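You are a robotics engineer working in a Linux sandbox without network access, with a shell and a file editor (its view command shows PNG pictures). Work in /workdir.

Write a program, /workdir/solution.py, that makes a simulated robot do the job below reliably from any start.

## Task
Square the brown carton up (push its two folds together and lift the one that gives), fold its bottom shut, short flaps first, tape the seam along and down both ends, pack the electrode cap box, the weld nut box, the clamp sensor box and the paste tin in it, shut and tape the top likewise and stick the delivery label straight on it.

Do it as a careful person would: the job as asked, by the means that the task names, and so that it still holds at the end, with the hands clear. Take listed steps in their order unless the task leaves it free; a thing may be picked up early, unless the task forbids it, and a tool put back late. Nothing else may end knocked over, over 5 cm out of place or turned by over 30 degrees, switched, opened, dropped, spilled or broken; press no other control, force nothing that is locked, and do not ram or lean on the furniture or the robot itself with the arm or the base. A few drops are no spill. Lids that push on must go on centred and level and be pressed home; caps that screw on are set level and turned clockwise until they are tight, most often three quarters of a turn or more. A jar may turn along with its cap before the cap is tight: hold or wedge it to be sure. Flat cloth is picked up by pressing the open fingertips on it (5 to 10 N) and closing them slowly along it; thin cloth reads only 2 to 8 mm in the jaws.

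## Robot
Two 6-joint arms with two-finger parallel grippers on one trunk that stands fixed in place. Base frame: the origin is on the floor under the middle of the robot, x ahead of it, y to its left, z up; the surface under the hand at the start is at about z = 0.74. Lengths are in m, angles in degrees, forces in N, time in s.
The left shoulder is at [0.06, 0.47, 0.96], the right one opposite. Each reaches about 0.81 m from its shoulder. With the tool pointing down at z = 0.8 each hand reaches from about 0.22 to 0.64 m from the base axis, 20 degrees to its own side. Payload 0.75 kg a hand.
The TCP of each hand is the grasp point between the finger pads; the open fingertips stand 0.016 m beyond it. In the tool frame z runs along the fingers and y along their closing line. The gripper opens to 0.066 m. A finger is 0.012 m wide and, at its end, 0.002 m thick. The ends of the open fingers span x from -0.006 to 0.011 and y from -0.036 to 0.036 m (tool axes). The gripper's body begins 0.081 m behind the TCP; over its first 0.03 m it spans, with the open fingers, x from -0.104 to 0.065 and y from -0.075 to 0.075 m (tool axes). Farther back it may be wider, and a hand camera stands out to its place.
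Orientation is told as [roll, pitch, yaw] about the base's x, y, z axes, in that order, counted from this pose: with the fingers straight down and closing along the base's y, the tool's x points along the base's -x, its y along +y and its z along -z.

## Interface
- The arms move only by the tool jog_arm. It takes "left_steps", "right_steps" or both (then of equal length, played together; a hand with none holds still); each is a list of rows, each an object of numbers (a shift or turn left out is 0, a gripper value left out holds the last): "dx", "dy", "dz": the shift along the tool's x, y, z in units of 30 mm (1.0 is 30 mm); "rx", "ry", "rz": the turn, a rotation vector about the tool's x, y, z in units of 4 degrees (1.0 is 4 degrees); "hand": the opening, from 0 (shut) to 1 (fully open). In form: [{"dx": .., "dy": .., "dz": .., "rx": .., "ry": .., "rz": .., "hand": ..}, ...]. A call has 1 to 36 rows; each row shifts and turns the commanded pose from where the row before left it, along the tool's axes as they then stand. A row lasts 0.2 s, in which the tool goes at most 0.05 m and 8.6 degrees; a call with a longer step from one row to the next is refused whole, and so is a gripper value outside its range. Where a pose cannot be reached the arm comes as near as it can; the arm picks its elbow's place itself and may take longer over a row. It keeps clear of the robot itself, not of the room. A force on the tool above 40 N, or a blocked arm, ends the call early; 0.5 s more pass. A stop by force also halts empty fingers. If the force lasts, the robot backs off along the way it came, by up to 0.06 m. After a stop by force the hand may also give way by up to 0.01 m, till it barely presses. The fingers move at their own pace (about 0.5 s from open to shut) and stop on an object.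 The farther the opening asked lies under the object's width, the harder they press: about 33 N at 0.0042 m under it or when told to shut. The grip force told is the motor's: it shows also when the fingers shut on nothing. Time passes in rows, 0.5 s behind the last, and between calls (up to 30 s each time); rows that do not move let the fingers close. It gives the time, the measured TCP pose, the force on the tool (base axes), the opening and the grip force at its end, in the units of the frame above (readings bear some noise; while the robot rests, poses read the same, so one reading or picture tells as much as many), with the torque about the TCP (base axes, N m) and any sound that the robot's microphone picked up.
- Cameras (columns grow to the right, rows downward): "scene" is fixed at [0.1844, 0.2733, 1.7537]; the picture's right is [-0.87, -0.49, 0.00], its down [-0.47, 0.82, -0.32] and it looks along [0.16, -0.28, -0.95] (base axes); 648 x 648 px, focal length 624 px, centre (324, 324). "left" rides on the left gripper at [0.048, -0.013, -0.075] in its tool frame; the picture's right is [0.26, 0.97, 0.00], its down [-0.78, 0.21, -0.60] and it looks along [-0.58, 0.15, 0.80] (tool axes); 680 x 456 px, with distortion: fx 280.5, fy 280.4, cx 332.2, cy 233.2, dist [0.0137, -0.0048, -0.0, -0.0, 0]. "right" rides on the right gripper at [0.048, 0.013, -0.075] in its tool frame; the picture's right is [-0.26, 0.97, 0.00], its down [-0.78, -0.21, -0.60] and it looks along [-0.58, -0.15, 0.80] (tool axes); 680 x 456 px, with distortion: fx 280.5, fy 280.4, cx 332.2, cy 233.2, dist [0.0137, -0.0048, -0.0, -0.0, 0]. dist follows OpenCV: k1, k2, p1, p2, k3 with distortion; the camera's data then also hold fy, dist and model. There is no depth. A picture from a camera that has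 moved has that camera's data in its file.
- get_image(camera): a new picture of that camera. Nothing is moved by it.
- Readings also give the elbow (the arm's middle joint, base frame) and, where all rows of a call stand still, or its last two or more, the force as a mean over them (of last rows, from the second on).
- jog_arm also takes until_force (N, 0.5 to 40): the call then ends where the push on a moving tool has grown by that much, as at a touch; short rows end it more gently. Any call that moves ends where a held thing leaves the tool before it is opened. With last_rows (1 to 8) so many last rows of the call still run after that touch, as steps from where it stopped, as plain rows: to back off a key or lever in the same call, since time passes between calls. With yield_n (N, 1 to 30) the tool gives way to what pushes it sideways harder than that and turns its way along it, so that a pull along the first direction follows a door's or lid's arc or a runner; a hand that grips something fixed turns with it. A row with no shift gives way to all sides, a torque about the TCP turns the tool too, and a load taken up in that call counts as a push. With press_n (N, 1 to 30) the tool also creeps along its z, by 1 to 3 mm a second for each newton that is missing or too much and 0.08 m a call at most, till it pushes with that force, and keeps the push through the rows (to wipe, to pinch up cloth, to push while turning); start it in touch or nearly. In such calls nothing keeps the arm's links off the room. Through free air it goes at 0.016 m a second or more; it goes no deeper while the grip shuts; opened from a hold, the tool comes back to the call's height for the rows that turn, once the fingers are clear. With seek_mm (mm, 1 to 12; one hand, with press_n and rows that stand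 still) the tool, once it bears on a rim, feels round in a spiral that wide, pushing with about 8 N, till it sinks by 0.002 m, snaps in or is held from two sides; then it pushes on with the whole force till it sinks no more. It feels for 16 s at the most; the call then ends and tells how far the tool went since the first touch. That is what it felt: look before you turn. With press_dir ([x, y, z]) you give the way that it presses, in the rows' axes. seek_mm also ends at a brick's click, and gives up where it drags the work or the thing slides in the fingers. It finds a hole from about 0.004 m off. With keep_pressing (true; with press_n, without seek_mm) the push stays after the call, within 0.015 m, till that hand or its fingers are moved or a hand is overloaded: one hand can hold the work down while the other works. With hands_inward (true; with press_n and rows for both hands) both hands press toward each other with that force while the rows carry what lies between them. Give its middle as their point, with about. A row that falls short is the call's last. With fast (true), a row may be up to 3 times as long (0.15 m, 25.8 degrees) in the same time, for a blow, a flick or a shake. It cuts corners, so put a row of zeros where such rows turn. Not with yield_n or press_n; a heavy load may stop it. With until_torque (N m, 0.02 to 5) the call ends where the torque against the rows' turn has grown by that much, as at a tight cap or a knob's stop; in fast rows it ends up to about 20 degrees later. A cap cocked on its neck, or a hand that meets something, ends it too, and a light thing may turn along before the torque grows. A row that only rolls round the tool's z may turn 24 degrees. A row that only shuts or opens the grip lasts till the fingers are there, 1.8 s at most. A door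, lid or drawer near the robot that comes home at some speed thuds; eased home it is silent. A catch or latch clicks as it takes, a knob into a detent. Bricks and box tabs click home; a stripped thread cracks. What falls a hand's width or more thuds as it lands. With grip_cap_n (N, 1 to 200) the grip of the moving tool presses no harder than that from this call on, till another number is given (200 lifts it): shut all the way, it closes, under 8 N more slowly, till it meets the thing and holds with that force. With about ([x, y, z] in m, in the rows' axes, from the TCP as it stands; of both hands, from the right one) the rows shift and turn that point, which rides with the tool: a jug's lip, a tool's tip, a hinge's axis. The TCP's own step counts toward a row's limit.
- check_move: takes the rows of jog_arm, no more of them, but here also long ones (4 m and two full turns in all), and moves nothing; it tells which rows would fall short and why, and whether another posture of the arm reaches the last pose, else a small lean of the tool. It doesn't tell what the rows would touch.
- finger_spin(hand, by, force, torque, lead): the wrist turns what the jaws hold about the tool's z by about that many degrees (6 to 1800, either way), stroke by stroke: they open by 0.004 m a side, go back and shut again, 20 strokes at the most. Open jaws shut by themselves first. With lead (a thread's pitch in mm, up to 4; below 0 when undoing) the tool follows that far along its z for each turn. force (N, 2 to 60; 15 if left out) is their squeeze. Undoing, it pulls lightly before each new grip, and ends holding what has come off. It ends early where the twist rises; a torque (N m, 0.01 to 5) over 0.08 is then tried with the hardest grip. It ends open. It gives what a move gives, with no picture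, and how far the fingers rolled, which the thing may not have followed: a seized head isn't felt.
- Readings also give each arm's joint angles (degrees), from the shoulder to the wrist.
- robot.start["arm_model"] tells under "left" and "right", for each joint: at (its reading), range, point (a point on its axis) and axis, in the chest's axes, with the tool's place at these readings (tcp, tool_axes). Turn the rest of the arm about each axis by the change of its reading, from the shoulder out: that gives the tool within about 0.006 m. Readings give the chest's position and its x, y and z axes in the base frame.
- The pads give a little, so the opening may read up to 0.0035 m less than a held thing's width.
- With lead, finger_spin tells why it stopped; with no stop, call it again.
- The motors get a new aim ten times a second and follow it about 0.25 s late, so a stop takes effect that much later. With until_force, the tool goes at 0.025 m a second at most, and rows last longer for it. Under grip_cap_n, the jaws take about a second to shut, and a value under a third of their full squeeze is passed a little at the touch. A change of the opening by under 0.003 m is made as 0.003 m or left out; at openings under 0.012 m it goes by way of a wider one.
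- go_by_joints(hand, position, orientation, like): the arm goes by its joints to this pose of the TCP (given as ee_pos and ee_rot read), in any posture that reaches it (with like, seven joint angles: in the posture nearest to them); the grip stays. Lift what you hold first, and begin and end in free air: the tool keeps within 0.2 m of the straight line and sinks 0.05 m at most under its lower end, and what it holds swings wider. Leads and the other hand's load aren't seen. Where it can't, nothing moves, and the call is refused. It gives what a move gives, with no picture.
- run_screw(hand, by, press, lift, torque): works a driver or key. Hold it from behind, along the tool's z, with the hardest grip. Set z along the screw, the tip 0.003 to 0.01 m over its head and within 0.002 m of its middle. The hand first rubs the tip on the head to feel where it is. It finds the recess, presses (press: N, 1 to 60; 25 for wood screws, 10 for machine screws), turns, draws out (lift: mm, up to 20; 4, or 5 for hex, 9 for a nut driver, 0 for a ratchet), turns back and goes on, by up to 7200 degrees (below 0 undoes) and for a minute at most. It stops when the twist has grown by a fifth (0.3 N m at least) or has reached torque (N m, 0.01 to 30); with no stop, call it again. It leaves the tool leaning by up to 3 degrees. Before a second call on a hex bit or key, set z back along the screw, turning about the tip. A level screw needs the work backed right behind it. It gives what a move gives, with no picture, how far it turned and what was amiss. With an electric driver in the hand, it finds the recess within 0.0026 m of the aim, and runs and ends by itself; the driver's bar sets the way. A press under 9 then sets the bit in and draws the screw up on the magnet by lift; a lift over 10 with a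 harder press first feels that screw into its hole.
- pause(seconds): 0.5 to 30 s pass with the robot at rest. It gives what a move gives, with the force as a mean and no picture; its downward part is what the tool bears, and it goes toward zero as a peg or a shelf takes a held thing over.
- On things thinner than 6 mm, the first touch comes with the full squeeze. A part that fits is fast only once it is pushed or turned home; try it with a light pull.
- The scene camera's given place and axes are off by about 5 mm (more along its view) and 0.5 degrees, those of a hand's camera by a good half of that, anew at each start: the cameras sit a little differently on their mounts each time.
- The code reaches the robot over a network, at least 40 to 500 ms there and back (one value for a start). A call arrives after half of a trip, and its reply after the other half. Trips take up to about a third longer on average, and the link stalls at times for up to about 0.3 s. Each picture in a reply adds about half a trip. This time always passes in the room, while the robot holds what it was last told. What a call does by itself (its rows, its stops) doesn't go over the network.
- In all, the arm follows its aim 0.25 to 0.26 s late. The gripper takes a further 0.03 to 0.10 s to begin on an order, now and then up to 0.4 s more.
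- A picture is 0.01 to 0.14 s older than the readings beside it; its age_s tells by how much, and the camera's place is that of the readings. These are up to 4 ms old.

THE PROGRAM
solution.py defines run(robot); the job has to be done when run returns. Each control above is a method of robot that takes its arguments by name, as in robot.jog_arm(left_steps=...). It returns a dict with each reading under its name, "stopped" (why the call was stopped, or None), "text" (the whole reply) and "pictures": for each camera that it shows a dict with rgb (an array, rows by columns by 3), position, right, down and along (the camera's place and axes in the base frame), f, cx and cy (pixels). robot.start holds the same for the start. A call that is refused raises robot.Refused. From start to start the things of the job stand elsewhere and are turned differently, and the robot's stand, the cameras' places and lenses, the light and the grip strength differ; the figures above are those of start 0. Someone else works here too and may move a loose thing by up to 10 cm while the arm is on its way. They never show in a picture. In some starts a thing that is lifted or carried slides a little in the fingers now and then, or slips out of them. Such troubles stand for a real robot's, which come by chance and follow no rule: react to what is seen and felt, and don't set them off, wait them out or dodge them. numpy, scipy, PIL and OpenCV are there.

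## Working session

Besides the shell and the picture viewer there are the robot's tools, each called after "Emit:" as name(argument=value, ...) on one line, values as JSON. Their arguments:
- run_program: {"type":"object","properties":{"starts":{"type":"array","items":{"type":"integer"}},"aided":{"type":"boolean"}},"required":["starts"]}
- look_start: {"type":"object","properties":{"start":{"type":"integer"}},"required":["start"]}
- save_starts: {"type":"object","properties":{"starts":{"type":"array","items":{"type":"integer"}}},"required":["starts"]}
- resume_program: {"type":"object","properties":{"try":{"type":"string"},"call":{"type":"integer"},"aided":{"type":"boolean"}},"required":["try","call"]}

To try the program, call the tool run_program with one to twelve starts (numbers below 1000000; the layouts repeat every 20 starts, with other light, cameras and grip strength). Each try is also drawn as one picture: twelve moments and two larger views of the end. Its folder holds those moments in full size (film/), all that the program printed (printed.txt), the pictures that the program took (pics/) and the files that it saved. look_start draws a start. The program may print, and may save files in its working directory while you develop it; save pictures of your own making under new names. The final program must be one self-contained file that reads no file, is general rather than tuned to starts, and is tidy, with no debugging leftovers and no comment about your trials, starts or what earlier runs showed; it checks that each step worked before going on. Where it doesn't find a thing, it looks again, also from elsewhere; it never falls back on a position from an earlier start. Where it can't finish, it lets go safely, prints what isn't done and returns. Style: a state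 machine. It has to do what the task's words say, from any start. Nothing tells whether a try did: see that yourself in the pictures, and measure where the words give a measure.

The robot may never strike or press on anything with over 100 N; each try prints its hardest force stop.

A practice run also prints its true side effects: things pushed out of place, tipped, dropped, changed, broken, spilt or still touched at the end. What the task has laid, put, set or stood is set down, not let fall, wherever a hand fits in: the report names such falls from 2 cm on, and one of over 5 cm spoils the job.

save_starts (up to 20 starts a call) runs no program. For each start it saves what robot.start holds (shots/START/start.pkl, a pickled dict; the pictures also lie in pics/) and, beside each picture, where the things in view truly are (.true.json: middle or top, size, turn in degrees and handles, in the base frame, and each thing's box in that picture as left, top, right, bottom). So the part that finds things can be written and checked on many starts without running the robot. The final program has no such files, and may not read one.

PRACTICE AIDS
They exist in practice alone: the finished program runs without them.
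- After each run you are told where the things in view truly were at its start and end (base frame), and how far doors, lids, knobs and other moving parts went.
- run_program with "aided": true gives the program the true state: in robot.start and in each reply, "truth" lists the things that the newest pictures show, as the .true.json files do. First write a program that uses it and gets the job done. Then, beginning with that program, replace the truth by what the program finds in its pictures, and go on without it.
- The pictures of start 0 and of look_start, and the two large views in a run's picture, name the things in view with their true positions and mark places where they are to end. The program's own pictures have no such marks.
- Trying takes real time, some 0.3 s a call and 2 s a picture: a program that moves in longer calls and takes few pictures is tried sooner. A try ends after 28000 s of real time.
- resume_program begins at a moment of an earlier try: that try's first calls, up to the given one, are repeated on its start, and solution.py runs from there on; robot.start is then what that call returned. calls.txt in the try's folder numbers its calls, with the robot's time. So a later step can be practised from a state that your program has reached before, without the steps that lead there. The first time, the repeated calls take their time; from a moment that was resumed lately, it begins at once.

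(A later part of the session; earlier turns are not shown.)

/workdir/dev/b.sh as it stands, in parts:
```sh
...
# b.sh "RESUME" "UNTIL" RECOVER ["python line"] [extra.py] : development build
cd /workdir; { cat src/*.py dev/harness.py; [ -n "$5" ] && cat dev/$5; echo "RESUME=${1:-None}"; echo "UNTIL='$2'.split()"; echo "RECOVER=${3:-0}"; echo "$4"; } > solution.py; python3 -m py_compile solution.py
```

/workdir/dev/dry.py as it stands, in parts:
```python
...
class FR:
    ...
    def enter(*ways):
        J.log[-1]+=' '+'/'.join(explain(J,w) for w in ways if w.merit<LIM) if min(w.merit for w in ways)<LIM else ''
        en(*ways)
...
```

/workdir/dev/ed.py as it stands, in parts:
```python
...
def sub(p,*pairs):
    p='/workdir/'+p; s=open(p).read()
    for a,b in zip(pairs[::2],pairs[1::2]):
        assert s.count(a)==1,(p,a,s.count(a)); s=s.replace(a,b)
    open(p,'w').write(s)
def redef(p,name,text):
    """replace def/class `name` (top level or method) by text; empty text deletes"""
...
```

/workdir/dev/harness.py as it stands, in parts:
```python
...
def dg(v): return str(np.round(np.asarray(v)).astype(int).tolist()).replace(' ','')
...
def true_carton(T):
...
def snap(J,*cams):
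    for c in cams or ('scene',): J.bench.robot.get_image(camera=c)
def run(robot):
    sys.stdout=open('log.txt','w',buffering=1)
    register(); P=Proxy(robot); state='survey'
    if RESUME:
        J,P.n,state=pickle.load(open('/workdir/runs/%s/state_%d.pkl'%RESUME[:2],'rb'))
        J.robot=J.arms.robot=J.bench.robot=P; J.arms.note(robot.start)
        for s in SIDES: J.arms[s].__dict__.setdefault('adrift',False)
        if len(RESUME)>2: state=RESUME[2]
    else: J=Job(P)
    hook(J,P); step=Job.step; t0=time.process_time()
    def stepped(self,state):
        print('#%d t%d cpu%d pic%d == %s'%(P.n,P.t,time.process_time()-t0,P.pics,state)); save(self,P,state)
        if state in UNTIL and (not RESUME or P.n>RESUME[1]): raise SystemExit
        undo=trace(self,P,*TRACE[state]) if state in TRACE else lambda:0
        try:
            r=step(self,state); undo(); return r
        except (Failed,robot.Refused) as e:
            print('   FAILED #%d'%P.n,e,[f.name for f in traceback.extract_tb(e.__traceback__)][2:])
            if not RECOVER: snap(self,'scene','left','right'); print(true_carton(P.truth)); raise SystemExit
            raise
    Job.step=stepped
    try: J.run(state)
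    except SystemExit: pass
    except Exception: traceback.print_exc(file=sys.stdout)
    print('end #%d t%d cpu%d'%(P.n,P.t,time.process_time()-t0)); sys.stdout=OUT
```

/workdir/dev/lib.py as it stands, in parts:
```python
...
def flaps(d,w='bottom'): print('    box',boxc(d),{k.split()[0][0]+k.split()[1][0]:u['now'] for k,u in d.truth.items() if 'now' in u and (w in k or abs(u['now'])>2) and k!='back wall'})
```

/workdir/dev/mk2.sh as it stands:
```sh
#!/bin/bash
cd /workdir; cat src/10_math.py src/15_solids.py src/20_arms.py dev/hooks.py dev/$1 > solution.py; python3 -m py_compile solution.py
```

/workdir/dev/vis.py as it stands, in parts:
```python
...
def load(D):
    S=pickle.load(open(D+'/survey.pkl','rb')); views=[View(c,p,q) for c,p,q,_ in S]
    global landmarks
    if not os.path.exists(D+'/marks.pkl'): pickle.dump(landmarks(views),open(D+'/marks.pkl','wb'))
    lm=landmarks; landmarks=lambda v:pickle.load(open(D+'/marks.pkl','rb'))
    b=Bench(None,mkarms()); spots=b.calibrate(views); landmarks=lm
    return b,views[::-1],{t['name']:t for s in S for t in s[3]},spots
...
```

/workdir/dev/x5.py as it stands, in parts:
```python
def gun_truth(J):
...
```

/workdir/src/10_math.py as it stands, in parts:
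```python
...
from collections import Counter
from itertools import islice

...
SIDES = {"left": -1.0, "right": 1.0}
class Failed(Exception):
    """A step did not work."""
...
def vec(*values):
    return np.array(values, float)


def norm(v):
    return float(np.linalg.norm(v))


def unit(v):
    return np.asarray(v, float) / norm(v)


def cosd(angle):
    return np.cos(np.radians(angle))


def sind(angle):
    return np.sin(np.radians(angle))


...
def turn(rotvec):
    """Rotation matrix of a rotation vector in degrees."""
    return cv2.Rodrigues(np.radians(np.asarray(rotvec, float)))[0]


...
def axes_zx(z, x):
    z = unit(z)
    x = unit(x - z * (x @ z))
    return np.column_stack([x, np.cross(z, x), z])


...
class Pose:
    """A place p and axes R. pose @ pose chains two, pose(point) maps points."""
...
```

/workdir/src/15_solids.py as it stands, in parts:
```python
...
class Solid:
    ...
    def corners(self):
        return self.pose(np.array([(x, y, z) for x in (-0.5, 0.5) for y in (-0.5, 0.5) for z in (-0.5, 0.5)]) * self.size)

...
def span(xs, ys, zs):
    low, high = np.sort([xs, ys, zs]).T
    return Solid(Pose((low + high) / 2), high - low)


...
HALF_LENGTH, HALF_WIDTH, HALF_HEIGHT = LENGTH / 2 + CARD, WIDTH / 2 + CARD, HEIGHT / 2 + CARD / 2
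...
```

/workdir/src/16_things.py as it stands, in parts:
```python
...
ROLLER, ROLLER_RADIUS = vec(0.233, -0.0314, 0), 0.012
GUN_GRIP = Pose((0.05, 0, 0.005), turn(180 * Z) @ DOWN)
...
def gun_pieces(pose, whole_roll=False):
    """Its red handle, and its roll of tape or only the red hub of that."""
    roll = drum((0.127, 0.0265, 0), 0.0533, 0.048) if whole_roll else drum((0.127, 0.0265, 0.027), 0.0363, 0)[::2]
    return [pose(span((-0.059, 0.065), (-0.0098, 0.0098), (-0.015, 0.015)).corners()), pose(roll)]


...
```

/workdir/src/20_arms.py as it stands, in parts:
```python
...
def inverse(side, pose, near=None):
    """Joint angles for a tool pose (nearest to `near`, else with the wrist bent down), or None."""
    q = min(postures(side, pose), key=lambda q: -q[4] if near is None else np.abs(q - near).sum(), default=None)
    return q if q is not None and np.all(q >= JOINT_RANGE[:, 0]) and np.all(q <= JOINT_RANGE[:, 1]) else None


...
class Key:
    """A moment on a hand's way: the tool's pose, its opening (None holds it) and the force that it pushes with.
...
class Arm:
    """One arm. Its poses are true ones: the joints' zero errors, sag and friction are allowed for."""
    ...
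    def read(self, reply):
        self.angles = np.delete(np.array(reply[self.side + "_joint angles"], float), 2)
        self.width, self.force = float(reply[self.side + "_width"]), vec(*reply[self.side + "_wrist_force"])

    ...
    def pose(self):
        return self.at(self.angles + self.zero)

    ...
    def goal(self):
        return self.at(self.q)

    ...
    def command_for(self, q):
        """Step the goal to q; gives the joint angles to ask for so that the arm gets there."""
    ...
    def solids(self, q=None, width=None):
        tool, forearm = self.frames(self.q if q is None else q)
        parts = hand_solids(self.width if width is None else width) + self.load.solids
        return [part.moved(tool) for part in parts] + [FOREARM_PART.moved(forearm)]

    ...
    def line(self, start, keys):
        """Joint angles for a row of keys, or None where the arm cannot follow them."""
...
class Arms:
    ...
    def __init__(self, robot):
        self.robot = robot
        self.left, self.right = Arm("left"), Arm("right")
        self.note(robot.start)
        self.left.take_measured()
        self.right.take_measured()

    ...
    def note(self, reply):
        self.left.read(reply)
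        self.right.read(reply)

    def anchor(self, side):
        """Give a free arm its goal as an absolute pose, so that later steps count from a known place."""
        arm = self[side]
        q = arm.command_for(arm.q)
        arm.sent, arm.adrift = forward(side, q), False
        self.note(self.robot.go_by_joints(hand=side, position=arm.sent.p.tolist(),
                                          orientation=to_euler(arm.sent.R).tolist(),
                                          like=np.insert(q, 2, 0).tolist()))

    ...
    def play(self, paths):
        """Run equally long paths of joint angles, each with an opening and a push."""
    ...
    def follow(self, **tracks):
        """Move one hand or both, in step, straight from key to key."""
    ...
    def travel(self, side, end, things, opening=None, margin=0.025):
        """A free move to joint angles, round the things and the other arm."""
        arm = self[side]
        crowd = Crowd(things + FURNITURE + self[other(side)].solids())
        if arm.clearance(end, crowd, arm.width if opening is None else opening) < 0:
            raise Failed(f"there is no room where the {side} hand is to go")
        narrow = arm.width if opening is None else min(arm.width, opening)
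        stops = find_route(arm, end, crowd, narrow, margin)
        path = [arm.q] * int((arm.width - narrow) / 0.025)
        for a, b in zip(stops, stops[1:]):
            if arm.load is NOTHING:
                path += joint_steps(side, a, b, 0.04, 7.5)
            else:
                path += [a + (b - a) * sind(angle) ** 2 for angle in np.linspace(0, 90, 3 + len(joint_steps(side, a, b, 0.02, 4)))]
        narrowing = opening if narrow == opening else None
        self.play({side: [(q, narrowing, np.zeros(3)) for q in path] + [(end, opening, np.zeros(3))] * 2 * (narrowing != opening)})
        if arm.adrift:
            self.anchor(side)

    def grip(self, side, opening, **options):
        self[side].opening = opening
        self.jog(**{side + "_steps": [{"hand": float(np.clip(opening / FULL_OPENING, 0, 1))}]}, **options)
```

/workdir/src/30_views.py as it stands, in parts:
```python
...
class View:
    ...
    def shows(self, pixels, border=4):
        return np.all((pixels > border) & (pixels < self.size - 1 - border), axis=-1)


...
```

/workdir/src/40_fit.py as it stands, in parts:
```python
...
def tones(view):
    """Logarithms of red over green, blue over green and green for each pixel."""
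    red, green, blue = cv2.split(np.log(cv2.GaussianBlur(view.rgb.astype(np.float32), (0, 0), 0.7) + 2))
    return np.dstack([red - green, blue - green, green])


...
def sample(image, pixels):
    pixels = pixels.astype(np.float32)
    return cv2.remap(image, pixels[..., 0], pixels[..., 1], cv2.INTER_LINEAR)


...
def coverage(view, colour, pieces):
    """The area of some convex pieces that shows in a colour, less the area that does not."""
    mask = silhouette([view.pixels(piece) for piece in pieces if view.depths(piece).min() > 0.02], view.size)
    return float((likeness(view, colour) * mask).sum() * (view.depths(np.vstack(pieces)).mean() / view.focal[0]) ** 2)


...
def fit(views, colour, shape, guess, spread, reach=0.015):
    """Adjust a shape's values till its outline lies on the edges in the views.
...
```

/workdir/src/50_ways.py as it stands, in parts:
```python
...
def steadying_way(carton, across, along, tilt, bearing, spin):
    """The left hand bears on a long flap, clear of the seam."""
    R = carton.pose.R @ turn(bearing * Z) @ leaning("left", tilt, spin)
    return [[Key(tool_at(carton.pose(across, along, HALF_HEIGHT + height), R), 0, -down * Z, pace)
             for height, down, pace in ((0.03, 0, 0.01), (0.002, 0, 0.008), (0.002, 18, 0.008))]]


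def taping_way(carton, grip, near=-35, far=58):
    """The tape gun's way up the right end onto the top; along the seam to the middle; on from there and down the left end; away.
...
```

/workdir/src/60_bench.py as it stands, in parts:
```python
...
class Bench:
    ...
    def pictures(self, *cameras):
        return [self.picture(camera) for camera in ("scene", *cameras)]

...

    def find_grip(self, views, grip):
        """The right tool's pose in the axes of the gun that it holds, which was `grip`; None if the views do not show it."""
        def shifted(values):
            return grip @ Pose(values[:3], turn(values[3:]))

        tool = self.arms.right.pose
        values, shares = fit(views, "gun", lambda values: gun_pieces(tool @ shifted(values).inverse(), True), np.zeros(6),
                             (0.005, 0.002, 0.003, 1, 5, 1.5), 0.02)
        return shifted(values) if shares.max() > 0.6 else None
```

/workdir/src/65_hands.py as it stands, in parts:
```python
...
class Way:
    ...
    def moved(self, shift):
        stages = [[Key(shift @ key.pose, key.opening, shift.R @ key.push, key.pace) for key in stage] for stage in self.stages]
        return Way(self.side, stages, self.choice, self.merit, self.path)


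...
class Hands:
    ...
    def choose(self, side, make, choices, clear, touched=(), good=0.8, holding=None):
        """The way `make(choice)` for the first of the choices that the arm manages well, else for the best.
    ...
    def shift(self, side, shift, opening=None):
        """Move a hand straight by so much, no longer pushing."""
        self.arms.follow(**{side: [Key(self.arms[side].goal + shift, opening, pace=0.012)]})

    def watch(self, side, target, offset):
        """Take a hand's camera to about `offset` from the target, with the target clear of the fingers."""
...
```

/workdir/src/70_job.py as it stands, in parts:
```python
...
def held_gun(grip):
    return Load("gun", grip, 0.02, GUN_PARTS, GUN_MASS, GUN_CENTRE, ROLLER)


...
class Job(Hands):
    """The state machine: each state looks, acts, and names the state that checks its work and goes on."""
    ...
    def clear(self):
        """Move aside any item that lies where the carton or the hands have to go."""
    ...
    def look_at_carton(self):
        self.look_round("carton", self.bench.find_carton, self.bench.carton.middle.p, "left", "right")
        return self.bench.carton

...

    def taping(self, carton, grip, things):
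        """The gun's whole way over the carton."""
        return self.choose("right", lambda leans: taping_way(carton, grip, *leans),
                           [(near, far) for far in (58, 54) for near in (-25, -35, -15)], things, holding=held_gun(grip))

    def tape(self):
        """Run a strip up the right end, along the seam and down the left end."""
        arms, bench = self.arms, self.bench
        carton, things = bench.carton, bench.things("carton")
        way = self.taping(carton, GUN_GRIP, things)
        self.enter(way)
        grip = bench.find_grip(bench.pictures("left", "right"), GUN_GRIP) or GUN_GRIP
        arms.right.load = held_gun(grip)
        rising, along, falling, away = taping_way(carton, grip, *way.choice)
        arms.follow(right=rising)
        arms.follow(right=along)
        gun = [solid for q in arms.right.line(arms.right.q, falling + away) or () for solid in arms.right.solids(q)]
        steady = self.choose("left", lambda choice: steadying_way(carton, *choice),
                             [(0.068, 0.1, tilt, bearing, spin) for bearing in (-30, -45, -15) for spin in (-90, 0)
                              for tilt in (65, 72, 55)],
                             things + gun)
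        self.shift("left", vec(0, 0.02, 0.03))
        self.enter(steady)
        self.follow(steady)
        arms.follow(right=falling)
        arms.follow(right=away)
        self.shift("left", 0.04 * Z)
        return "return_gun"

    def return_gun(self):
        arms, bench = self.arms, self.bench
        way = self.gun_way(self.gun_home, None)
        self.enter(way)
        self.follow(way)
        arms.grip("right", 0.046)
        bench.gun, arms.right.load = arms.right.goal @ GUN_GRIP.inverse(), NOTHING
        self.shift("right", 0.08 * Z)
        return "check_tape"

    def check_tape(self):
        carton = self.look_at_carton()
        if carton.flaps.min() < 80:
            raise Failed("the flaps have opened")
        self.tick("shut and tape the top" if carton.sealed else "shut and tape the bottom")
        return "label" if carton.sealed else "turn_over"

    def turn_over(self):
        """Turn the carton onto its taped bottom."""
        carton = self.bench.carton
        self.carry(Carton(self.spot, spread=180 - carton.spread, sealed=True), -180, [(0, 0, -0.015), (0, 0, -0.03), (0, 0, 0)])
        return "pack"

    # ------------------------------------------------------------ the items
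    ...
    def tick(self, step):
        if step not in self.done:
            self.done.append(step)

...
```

View /workdir/v/a.png

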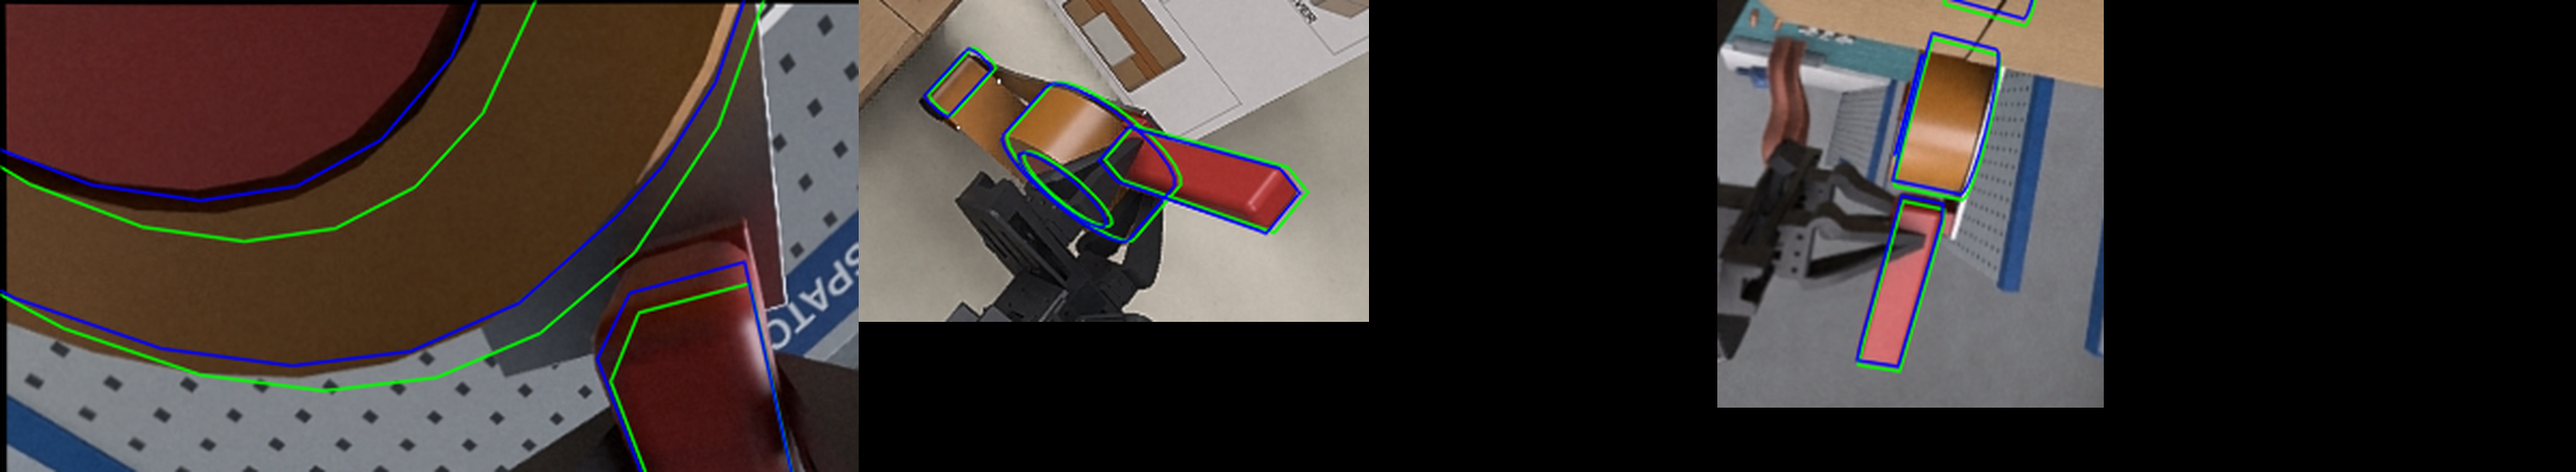

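```bash
cd /workdir && python3 - <<'EOF'
exec(open('/workdir/dev/ed.py').read())
sub('src/10_math.py','from itertools import islice','from itertools import groupby, islice')
sub('src/16_things.py','''    return [pose(span((-0.059, 0.065), (-0.0098, 0.0098), (-0.015, 0.015)).corners()), pose(roll)]''',
'''    red = [span((-0.06, 0.0675), (-0.0102, 0.0102), (-0.015, 0.015)), span((0.055, 0.0675), (-0.0102, 0.0102), (-0.026, 0))]
    return [pose(piece) for piece in (*(part.corners() for part in red), roll)]''')
sub('src/20_arms.py','''        self.left, self.right = Arm("left"), Arm("right")
''','''        self.left, self.right = Arm("left"), Arm("right")
        self.sounds = Counter()
''','''        self.right.read(reply)

''','''        self.right.read(reply)
        self.sounds.update(re.findall(r"\\w+", " ".join(re.findall(r"heard:(.*)", reply.get("text", "")))))

''','''    def anchor(self, side):
        """Give a free arm its goal as an absolute pose, so that later steps count from a known place."""
        arm = self[side]
        q = arm.command_for(arm.q)
''','''    def anchor(self, side, q):
        """Send a free arm by its joints to a goal near by, so that later steps count from a known place."""
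        arm = self[side]
        q = arm.command_for(q)
''','''        path = [arm.q] * int((arm.width - narrow) / 0.025)
''','''        path = [arm.q] * (1 + int((arm.width - narrow) / 0.04))
''','''        narrowing = opening if narrow == opening else None
        self.play({side: [(q, narrowing, np.zeros(3)) for q in path] + [(end, opening, np.zeros(3))] * 2 * (narrowing != opening)})
        if arm.adrift:
            self.anchor(side)
''','''        narrowing = opening if narrow == opening else None
        moments = [(q, narrowing, 0 * Z) for q in path] + [(end, opening, 0 * Z)] * 2 * (narrowing != opening)
        legs = [list(leg) for _, leg in groupby(moments, lambda moment: moment[0][4] > 0)]
        for leg, onward in zip(legs, legs[1:]):
            # Rows cannot tell the arm how to pass through a straight wrist; it does that by its joints.
            onward[:] = [moment for moment in onward if abs(moment[0][4]) > 8] or onward[-1:]
            self.play({side: leg[:1] + [moment for moment in leg[1:] if abs(moment[0][4]) > 8]})
            self.anchor(side, onward[0][0])
        self.play({side: legs[-1]})
        if arm.adrift or np.abs(arm.angles + arm.zero - end).max() > 10:
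            self.anchor(side, end)
''')
redef('src/50_ways.py','taping_way','''def taping_way(carton, grip, near, far):
    """The tape gun's way: up the right end; along the seam to the middle; on till it touches the left end; down that; away.

    `grip` is the tool's pose in the gun's axes, `near` and `far` are the gun's leans at the two ends. Going down, the
    roller is apt to dig in, so it bears lightly, and is eased off and pressed on again after each short stretch.
    """
    def key(y, z, lean, push=(0, 0), pace=0.008):
        gun = Pose(R=axes_zx(-X, vec(0, -sind(lean), -cosd(lean))))
        return Key(carton.pose @ Pose((0, y, z)) @ gun @ Pose(-ROLLER) @ grip, None, carton.pose.R @ vec(0, *push), pace)

    end, top = HALF_LENGTH + ROLLER_RADIUS, HALF_HEIGHT + ROLLER_RADIUS
    stations = HALF_HEIGHT - vec(0.016, 0.029, 0.042, 0.055)
    low = stations[-1]
    rising = [key(-end - 0.03, low + 0.01, near), key(-end, low, near, pace=0.006), key(-end, low, near, (7, 0)),
              key(-end, top, near, (7, 3), 0.005), key(-end + 0.004, top + 0.01, near + 10, (4, 3), 0.004),
              key(-HALF_LENGTH + 0.01, top + 0.01, -15, (3, 0), 0.004)]
    along = [key(-HALF_LENGTH + 0.014, top, -5, (2, -9), 0.004), key(0, top, -5, (1, -9))]
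    corner = [(HALF_LENGTH + 0.02 * cosd(angle), HALF_HEIGHT + 0.02 * sind(angle)) for angle in (75, 45, 15)]
    onward = [key(HALF_LENGTH - 0.008, top, -5, (1, -9))]
    onward += [key(y, z, lean, pace=0.004) for (y, z), lean in zip(corner, np.linspace(-5, far, 5)[1:4])]
    onward += [key(end + 0.01, stations[0], far, pace=0.005), key(end, stations[0], far, (-7, 0), 0.004)]
    down = []
    for above, below in zip(stations, stations[1:]):
        down += [key(end, above, far, (-2, 0)), key(end, below, far, (-3, 0), 0.004), key(end + 0.005, below, far, pace=0.004),
                 key(end, below, far, (-7, 0), 0.003)]
    away = [key(end + 0.005, low, far), key(end + 0.035, low + 0.01, 45), key(end + 0.06, low + 0.05, 25),
            key(end + 0.06, top + 0.1, 0, pace=0.012)]
    return [rising, along, onward, down, away]
''')
sub('src/65_hands.py','''        self.arms.follow(**{side: [Key(self.arms[side].goal + shift, opening, pace=0.012)]})
''','''        goal = self.arms[side].goal
        self.arms.follow(**{side: [Key(goal), Key(goal + shift, opening, pace=0.012)]})
''')
redef('src/60_bench.py','find_grip','''    def find_grip(self, views, grip):
        """The right tool's pose in the axes of the gun that it holds, which was `grip`; None if the views do not show it."""
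        def shifted(values):
            return grip @ Pose(values[:3], turn(values[3:]))

        def pieces(values):
            return gun_pieces(self.arms.right.pose @ shifted(values).inverse(), True)

        found = [fit(views, "gun", pieces, (0, 0, 0, 0, droop, 0), (0.005, 0.002, 0.003, 1, 5, 1.5), 0.02) for droop in (0, 14, 28, 42)]
        values, shares = max(found, key=lambda option: sum(coverage(view, "gun", pieces(option[0])) for view in views))
        return shifted(values) if shares.max() > 0.6 else None

    def untaped(self, views):
        """The parts of the seam and the end walls that, in all views which face them, look like the card beside them."""
        def contrast(view, point, normal):
            spots = self.carton.pose(point + np.outer(np.r_[-0.012:0.0121:0.004, -0.06:-0.039:0.005, 0.04:0.061:0.005], X))
            pixels = view.pixels(spots)
            if not view.shows(pixels).all() or unit(view.pose.p - spots[0]) @ self.carton.pose.R @ normal < 0.2:
                return 0
            strip, *flanks = (np.median(part, 0) for part in np.split(sample(tones(view), pixels[None])[0], (7, 12)))
            return min(norm((strip - flank) * (1, 1, 0.4)) for flank in flanks)

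        stations = {"seam": [(vec(0, y, HALF_HEIGHT), Z) for y in np.linspace(-0.105, 0.105, 8)],
                    **{side + " end": [(vec(0, -s * HALF_LENGTH, HALF_HEIGHT - depth), -s * Y) for depth in (0.015, 0.035)]
                       for side, s in SIDES.items()}}
        print({part: [[round(contrast(view, *station),2) for view in views] for station in stations[part]] for part in stations})
        return [part for part in stations if any(max(contrast(view, *station) for view in views) < 0.12 for station in stations[part])]
''')
redef('src/70_job.py','taping','''    def taping(self, carton, grip, things):
        """The gun's whole way over the carton."""
        return self.choose("right", lambda leans: taping_way(carton, grip, *leans),
                           [(near, far) for far in (60, 56, 52) for near in (-50, -58, -43)], things, holding=held_gun(grip))
''')
redef('src/70_job.py','tape','''    def roll(self, way):
        """The gun's next stage; gives how far from its goal the roller has come to rest."""
        gun = self.arms.right
        self.follow(way)
        miss = gun.pose(gun.load.point) - gun.goal(gun.load.point)
        if norm(miss) > 0.025:
            raise Failed("the tape gun has caught on the carton")
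        return miss

    def tape(self):
        """Run a strip up the right end, along the seam and down the left end."""
        arms, bench = self.arms, self.bench
        carton, things = bench.carton, bench.things("carton")
        self.enter(self.taping(carton, GUN_GRIP, things))
        arms.right.load = held_gun(bench.find_grip(bench.pictures("left", "right"), GUN_GRIP) or GUN_GRIP)
        way = self.taping(carton, arms.right.load.grip, things)
        self.enter(way)
        arms.sounds.clear()
        self.roll(way)
        self.roll(way)
        if not arms.sounds["rip"]:
            raise Failed("no tape comes off the roll")
        gun = [solid for q in arms.right.line(arms.right.q, sum(way.stages, [])) or () for solid in arms.right.solids(q)]
        steady = self.choose("left", lambda choice: steadying_way(carton, *choice),
                             [(0.068, 0.1, tilt, bearing, spin) for bearing in (-30, -45, -15) for spin in (-90, 0)
                              for tilt in (65, 72, 55)], things + gun)
        self.shift("left", vec(0, 0.01, 0.03))
        self.enter(steady)
        self.follow(steady)
        along = carton.pose.R[:, 1]
        way = way.moved(Pose(self.roll(way) @ along * along))
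        self.roll(way)
        self.roll(way)
        self.shift("left", 0.04 * Z)
        return "return_gun"
''')
redef('src/70_job.py','check_tape','''    def check_tape(self):
        bench = self.bench
        carton = self.look_at_carton()
        if carton.flaps.min() < 80:
            raise Failed("the flaps have opened")
        for side, s in SIDES.items():
            self.watch(side, carton.pose(0, -s * HALF_LENGTH, 0.02), carton.pose.R @ vec(0, -s * 0.2, 0.16))
        bare = bench.untaped(bench.pictures("left", "right"))
        if bare:
            raise Failed("there is no tape on the " + bare[0])
        self.tick("shut and tape the top" if carton.sealed else "shut and tape the bottom")
        return "label" if carton.sealed else "turn_over"
''')
sub('dev/harness.py',"J.robot=J.arms.robot=J.bench.robot=P; J.arms.note(robot.start)","J.robot=J.arms.robot=J.bench.robot=P; J.arms.__dict__.setdefault('sounds',Counter()); J.arms.note(robot.start)")
EOF
cat dev/ed.py; sed -n 70,100p dev/dry.py; cat > dev/x8.py <<'EOF'
exec(open('/workdir/dev/x5.py').read().split('_jog=')[0])
_roll=Job.roll
def roll(self,way):
    try: return _roll(self,way)
    finally: snap(self); print('   #%d'%self.robot.n,gun_truth(self),'F',dg(self.arms.right.force),true_carton(self.robot.truth))
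Job.roll=roll
EOF
dev/b.sh "('079_start7',133)" "pack" 0 "" x8.py
```

```text
import re
def sub(p,*pairs):
    p='/workdir/'+p; s=open(p).read()
    for a,b in zip(pairs[::2],pairs[1::2]):
        assert s.count(a)==1,(p,a,s.count(a)); s=s.replace(a,b)
    open(p,'w').write(s)
def redef(p,name,text):
    """replace def/class `name` (top level or method) by text; empty text deletes"""
    p='/workdir/'+p; L=open(p).read().split('\n'); text=text.strip('\n'); dep=lambda l:len(l)-len(l.lstrip())
    idx=[i for i,l in enumerate(L) if re.match(r'\s*(def|class) %s\b'%name,l) and (not text or dep(l)==dep(text))]
    assert len(idx)==1,(name,idx); i=idx[0]; j=i+1
    while j<len(L) and (not L[j].strip() or dep(L[j])>dep(L[i])): j+=1
    if text:
        while not L[j-1].strip(): j-=1
        L[i:j]=text.split('\n')
    else: del L[i:j]
    open(p,'w').write('\n'.join(L))
    except Failed as e: J.log[-1]+=' FAILED %s @%s'%(e,[f.lineno and f.name for f in traceback.extract_tb(e.__traceback__)][1:])
    print(s,J.spot,'%ds rows%d'%(time.time()-t0,J.rows),' '.join(l for l in J.log if not l.endswith(':')),flush=True)
    return J
if __name__=='__main__':
    for s in map(int,sys.argv[1:]): dry(s)
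```

Emit:
resume_program(try="079_start7", call=133, aided=true)

```text
start 7: the program ran to its end; ended at 506 s after 59 calls; force stops 0; side effects: none; picture: runs/089_start7/film.png
truly, at the start (base frame, m): brown carton middle [0.335, -0.165, 0.742], turned -90.0 degrees; electrode cap box middle [0.25, 0.025, 0.754], turned -2.0 degrees; brown carton inside top [0.29, -0.165, 0.828], turned -90.0 degrees; weld nut box middle [0.396, 0.162, 0.759], turned -178.0 degrees; clamp sensor box middle [0.402, 0.024, 0.757], turned 55.0 degrees; paste tin middle [0.276, 0.214, 0.758], turned 58.0 degrees; delivery label middle [0.5, 0.075, 0.815], turned -90.0 degrees; brown carton back top flap middle [0.429, -0.335, 0.752], turned to 0.0 degrees (shut 90.0, open 0.0); brown carton back wall middle [0.335, -0.335, 0.752], turned to 178.0 degrees (shut 90.0, open 0.0); leaflet middle [0.669, -0.27, 0.873], turned -90.0 degrees; brown carton front top flap middle [0.429, -0.165, 0.742], turned to 0.0 degrees (shut 90.0, open 0.0); brown carton left top flap middle [0.425, -0.13, 0.749], turned to 0.0 degrees (shut 90.0, open 0.0); brown carton left wall middle [0.335, -0.13, 0.749], turned to 2.0 degrees (shut 90.0, open 0.0); brown carton back bottom flap middle [0.241, -0.335, 0.752], turned to 0.0 degrees (shut 90.0, open 0.0); red tape gun middle [0.374, -0.566, 0.769], turned 10.0 degrees; brown carton front bottom flap middle [0.241, -0.165, 0.742], turned to 0.0 degrees (shut 90.0, open 0.0)
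truly, at the end (base frame, m): brown carton middle [0.467, -0.156, 0.792], turned -80.0 degrees; electrode cap box middle [0.407, 0.243, 0.754], turned 0.0 degrees; brown carton inside top [0.382, -0.171, 0.748], turned -80.0 degrees; weld nut box middle [0.396, 0.162, 0.759], turned -178.0 degrees; clamp sensor box middle [0.285, 0.321, 0.757], turned 0.0 degrees; paste tin middle [0.276, 0.214, 0.758], turned 58.0 degrees; delivery label middle [0.5, 0.075, 0.815], turned -90.0 degrees; brown carton right wall middle [0.404, -0.294, 0.792], turned to 87.9 degrees (shut 90.0, open 0.0); brown carton left wall middle [0.361, -0.054, 0.792], turned to 87.9 degrees (shut 90.0, open 0.0); brown carton left top flap middle [0.361, -0.054, 0.882], turned to -0.1 degrees (shut 90.0, open 0.0); brown carton right top flap middle [0.404, -0.294, 0.882], turned to 0.1 degrees (shut 90.0, open 0.0); brown carton right bottom flap middle [0.395, -0.251, 0.746], turned to 89.8 degrees (shut 90.0, open 0.0); brown carton left bottom flap middle [0.37, -0.096, 0.746], turned to 89.8 degrees (shut 90.0, open 0.0); brown carton back bottom flap middle [0.34, -0.184, 0.742], turned to 90.1 degrees (shut 90.0, open 0.0); brown carton front bottom flap middle [0.425, -0.163, 0.742], turned to 90.1 degrees (shut 90.0, open 0.0); brown carton back wall middle [0.297, -0.192, 0.792], turned to 92.1 degrees (shut 90.0, open 0.0)
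truly, parts that move: brown carton back top flap turns from 90 (shut) to 0 (open) degrees: 0 at the start, 0 to 1.8 on the way, 1.8 at the end; brown carton back wall turns from 90 (shut) to 0 (open) degrees: 178 at the start, 92.1 to 178 on the way, 92.1 at the end; brown carton front top flap turns from 90 (shut) to 0 (open) degrees: 0 at the start, -1.6 to 0 on the way, -0.9 at the end; brown carton left top flap turns from 90 (shut) to 0 (open) degrees: 0 at the start, -0.1 to 0 on the way, -0.1 at the end; brown carton left wall turns from 90 (shut) to 0 (open) degrees: 2 at the start, 2 to 87.9 on the way, 87.9 at the end; brown carton back bottom flap turns from 90 (shut) to 0 (open) degrees: 0 at the start, 0 to 90.3 on the way, 90.1 at the end; brown carton front bottom flap turns from 90 (shut) to 0 (open) degrees: 0 at the start, 0 to 90.3 on the way, 90.1 at the end; brown carton left bottom flap turns from 90 (shut) to 0 (open) degrees: 90 at the start, 89.8 to 90 on the way, 89.8 at the end
```

```bash
cd /workdir && cut -c1-400 runs/089_start7/log.txt
```

```text
#133 t0 cpu0 pic0 == fetch_gun
   #137 t342 gun ok (283,-599,10.2) [[0.285, -0.599, 0.769]]
   #137 enter r 1.0 0
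   #140 t348 gun ok (283,-599,10.3) [[0.285, -0.599, 0.769]]
#143 t356 cpu0 pic4 == tape
   #143 enter r 0.9 (-50,60)
   #149 t367 grip ok [0,-3,-1] [0.9 1.1 0.2]
   #149 enter r 0.9 (-50,60)
   NOTE #151 t379 heard: rip, rip
   #152 grip[4,0,-3][0,1,1] w21.7 roller[-9,-112,72] est[-5,-106,68] goal[0,-114,74] F [2,2,-8] (369,-175,14.7) z876 sp87.9 b[90,90,90,90]
   NOTE #153 t384 heard: rip, rip, rip
   #154 grip[4,0,-3][0,1,0] w21.7 roller[-4,3,66] est[-2,5,60] goal[0,0,65] F [-1,-7,4] (369,-175,14.7) z876 sp87.9 b[90,90,90,90]
   #155 enter l 1.0 (0.068,0.1,65,-30,-90)
   NOTE #158 t404 heard: rip, rip, rip, rip
   #159 grip[2,4,-4][0,0,-1] w21.7 roller[-1,137,37] est[3,136,32] goal[0,136,37] F [-1,26,-6] (369,-175,14.3) z876 sp87.9 b[90,90,90,90]
   NOTE #160 t412 heard: rip, rip
   #161 grip[2,4,-4][0,1,-1] w21.7 roller[1,136,-2] est[2,136,-7] goal[0,136,-2] F [-1,24,-10] (369,-175,14.3) z876 sp87.9 b[90,90,90,90]
   NOTE #162 t417 heard: snap
   #163 grip[5,1,-3][0,2,-2] w21.7 roller[-1,198,171] est[-1,197,163] goal[0,196,165] F [1,17,-1] (369,-175,14.3) z876 sp87.9 b[90,90,90,90]
#164 t420 cpu1 pic12 == return_gun
   #164 enter r 1.0 0
#172 t453 cpu1 pic12 == check_tape
   #177 t460 carton ok (363,-177,14.1) sp89 [94,87,92,90] | (369,-176,14.7) z876 sp87.9 b[90,90,90,90]
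{'seam': [[0.52, 0.43, 0.13], [0.49, 0.47, 0.09], [0.47, 0.49, 0.07], [0.47, 0.53, 0.13], [0.45, 0.55, 0.26], [0.41, 0.56, 0.31], [0.39, 0.57, 0.37], [0.39, 0.58, 0.41]], 'left end': [[0, 0.44, 0], [0, 0.4, 0]], 'right end': [[0, 0, 0.45], [0, 0, 0.38]]}
#182 t466 cpu2 pic18 == turn_over
   #182 enter l 0.9 70 r 0.7 -180
   #189 t484 carton ok (364,-177,14.3) sp88 [94,86,94,90] | (369,-176,14.7) z876 sp87.9 b[90,90,90,90]
#192 t505 cpu2 pic21 == pack
end #192 t505 cpu2
```

```bash
cd /workdir; ls; wc -l src/*; cat dev/b.sh; cat dev/harness.py
```

```text
__pycache__
dev
old
pics
runs
shots
solution.py
src
start0
v
  131 src/10_math.py
  144 src/15_solids.py
   68 src/16_things.py
  383 src/20_arms.py
  146 src/30_views.py
  203 src/40_fit.py
  169 src/50_ways.py
  156 src/60_bench.py
  122 src/65_hands.py
  405 src/70_job.py
 1927 total
#!/bin/bash
# b.sh "RESUME" "UNTIL" RECOVER ["python line"] [extra.py] : development build
cd /workdir; { cat src/*.py dev/harness.py; [ -n "$5" ] && cat dev/$5; echo "RESUME=${1:-None}"; echo "UNTIL='$2'.split()"; echo "RECOVER=${3:-0}"; echo "$4"; } > solution.py; python3 -m py_compile solution.py


# ======== development harness
import sys
TRACE={}; OUT=sys.stdout
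import pickle, sys, types, traceback, time, glob, os
np.set_printoptions(precision=3, suppress=True, linewidth=200)
def mm(v): return str(np.round(np.asarray(v)*1000).astype(int).tolist()).replace(' ','')
def dg(v): return str(np.round(np.asarray(v)).astype(int).tolist()).replace(' ','')
def pl(p): return '(%d,%d,%.1f)'%(round(p[0]*1000),round(p[1]*1000),p[2])
class Proxy:
    def __init__(s, robot): s.r=robot; s.n=0; s.t=0; s.Refused=robot.Refused; s.start=robot.start; s.truth={}; s.last=None; s.pics=0
    def __getattr__(s, name):
        f=getattr(s.r,name)
        def call(**k):
            s.n+=1
            r=f(**k); s.last=r if 'left_wrist_force' in r else s.last; s.t=r.get('time',s.t)
            if name=='get_image': s.pics+=1
            for t in r.get('truth') or []: s.truth[t['name']]=t
            if r.get('stopped'): print('   STOP #%d t%d'%(s.n,s.t),r['stopped'],'F',dg(r['left_wrist_force']),dg(r['right_wrist_force']))
            for l in r['text'].split('\n'):
                if 'heard' in l or 'short' in l or 'left the' in l or 'slid' in l: print('   NOTE #%d t%d'%(s.n,s.t),l[:200])
            return r
        return call
def true_carton(T):
    try:
        w=[np.array(T[n]['centre']) for n in ('brown carton','brown carton back wall','brown carton left wall')]
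    except KeyError: return '?'
    c=(w[0]+w[1])/2; d=w[2]-c
    s='%s z%d'%(pl([c[0],c[1],heading(d)-90]),c[2]*1000)
    s+=' sp%s'%T['brown carton left wall'].get('now')
    for e in ('bottom','top'):
        a=[T.get('brown carton %s %s flap'%(n,e),{}).get('now') or 0 for n in WALLS]
        if max(np.abs(a))>2: s+=' %s%s'%(e[0],dg(a))
    return s.replace(', ',',')
def hook(J,P):
    b=J.bench
    def wrapf(name,show):
        f=getattr(Bench,name)
        def g(self,*a):
            if name in ('find_carton','find_grip','find_gun') and len(a[0])<5:
                vs=[copy.copy(v) for v in a[0]]
                for v in vs: v.maps={}; v.rgb=cv2.imencode('.png',v.rgb)[1]
                pickle.dump((vs,self.carton,self.doubts,dict(P.truth),{n:(self.arms[n].pose,self.arms[n].solids()) for n in SIDES},self.gun),open('%s_%d.pkl'%(name[5:],P.n),'wb'))
            r=f(self,*a)
            try: print('   #%d t%d %s %s %s'%(P.n,P.t,name[5:],'ok' if r else 'NO',show(r,*a)))
            except Exception as e: print('   log',name,repr(e))
            return r
        setattr(Bench,name,g)
    def tr(n):
        t=P.truth.get(n)
        return '' if not t else '| %s %s'%(mm(t['centre']),t.get('yaw'))
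    def sc(r,*a):
        c=b.carton; return '%s sp%.0f %s'%(pl(c.place),c.spread,dg(c.flaps))+(' | '+true_carton(P.truth) if P.truth else '')
    wrapf('find_carton',sc); wrapf('find_flat_carton',sc)
    wrapf('find_item',lambda r,it,v:'%s %s %s'%(it.name[:5],pl(place_of(it.pose)),tr(it.name)))
    wrapf('find_gun',lambda r,v:'%s %s'%(pl(place_of(b.gun)),str(P.truth.get('red tape gun',{}).get('handles',''))[:150]))
    wrapf('find_label',lambda r,v:'%s %s'%(pl(place_of(b.label)),tr('delivery label')))
    wrapf('find_grip',lambda r,v,g:'%s %s'%(mm((g.inverse()@r).p),rotvec((g.inverse()@r).R).round(1)))
    en=Hands.enter
    def enter(self,*ways):
        print('   #%d enter'%P.n,*['%s %.1f %s'%(w.side[0],w.merit,short(w.choice)) for w in ways]); en(self,*ways)
    Hands.enter=enter
def trace(J,P,every=1,cams=('scene',)):
    fo=Arms.follow
    def follow(self,**tr):
        n=len(next(iter(tr.values())))
        for i in range(0,n,every):
            fo(self,**{s:k[i:i+every] for s,k in tr.items()}); snap(J,*cams)
            print('     #%d k%d'%(P.n,min(i+every,n)-1),*['%s%s e%s F%s w%.1f'%(s[0],mm(self[s].pose.p),mm(self[s].pose.p-self[s].goal.p),dg(P.last[s+'_wrist_force']),self[s].width*1000) for s in tr],true_carton(P.truth))
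    Arms.follow=follow
    return lambda: setattr(Arms,'follow',fo)
def short(c):
    if isinstance(c,Pose): return 'P'+mm(c.p)+dg(to_euler(c.R))
    if isinstance(c,(tuple,list)): return '('+','.join(map(short,c))+')'
    return '%.3g'%c if isinstance(c,(float,int,np.number)) else str(c)
def register():
    m=types.ModuleType('sol'); m.__dict__.update(globals()); sys.modules['sol']=m
    for v in list(globals().values()):
        if isinstance(v,type) and v.__module__==Pose.__module__ and v is not Pose: v.__module__='sol'
    Pose.__module__='sol'
def save(J,P,state):
    J.robot=J.arms.robot=J.bench.robot=None
    pickle.dump((J,P.n,state),open('state_%d.pkl'%P.n,'wb'))
    J.robot=J.arms.robot=J.bench.robot=P
def snap(J,*cams):
    for c in cams or ('scene',): J.bench.robot.get_image(camera=c)
def run(robot):
    sys.stdout=open('log.txt','w',buffering=1)
    register(); P=Proxy(robot); state='survey'
    if RESUME:
        J,P.n,state=pickle.load(open('/workdir/runs/%s/state_%d.pkl'%RESUME[:2],'rb'))
        J.robot=J.arms.robot=J.bench.robot=P; J.arms.__dict__.setdefault('sounds',Counter()); J.arms.note(robot.start)
        for s in SIDES: J.arms[s].__dict__.setdefault('adrift',False)
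        if len(RESUME)>2: state=RESUME[2]
    else: J=Job(P)
    hook(J,P); step=Job.step; t0=time.process_time()
    def stepped(self,state):
        print('#%d t%d cpu%d pic%d == %s'%(P.n,P.t,time.process_time()-t0,P.pics,state)); save(self,P,state)
        if state in UNTIL and (not RESUME or P.n>RESUME[1]): raise SystemExit
        undo=trace(self,P,*TRACE[state]) if state in TRACE else lambda:0
        try:
            r=step(self,state); undo(); return r
        except (Failed,robot.Refused) as e:
            print('   FAILED #%d'%P.n,e,[f.name for f in traceback.extract_tb(e.__traceback__)][2:])
            if not RECOVER: snap(self,'scene','left','right'); print(true_carton(P.truth)); raise SystemExit
            raise
    Job.step=stepped
    try: J.run(state)
    except SystemExit: pass
    except Exception: traceback.print_exc(file=sys.stdout)
    print('end #%d t%d cpu%d'%(P.n,P.t,time.process_time()-t0)); sys.stdout=OUT
```

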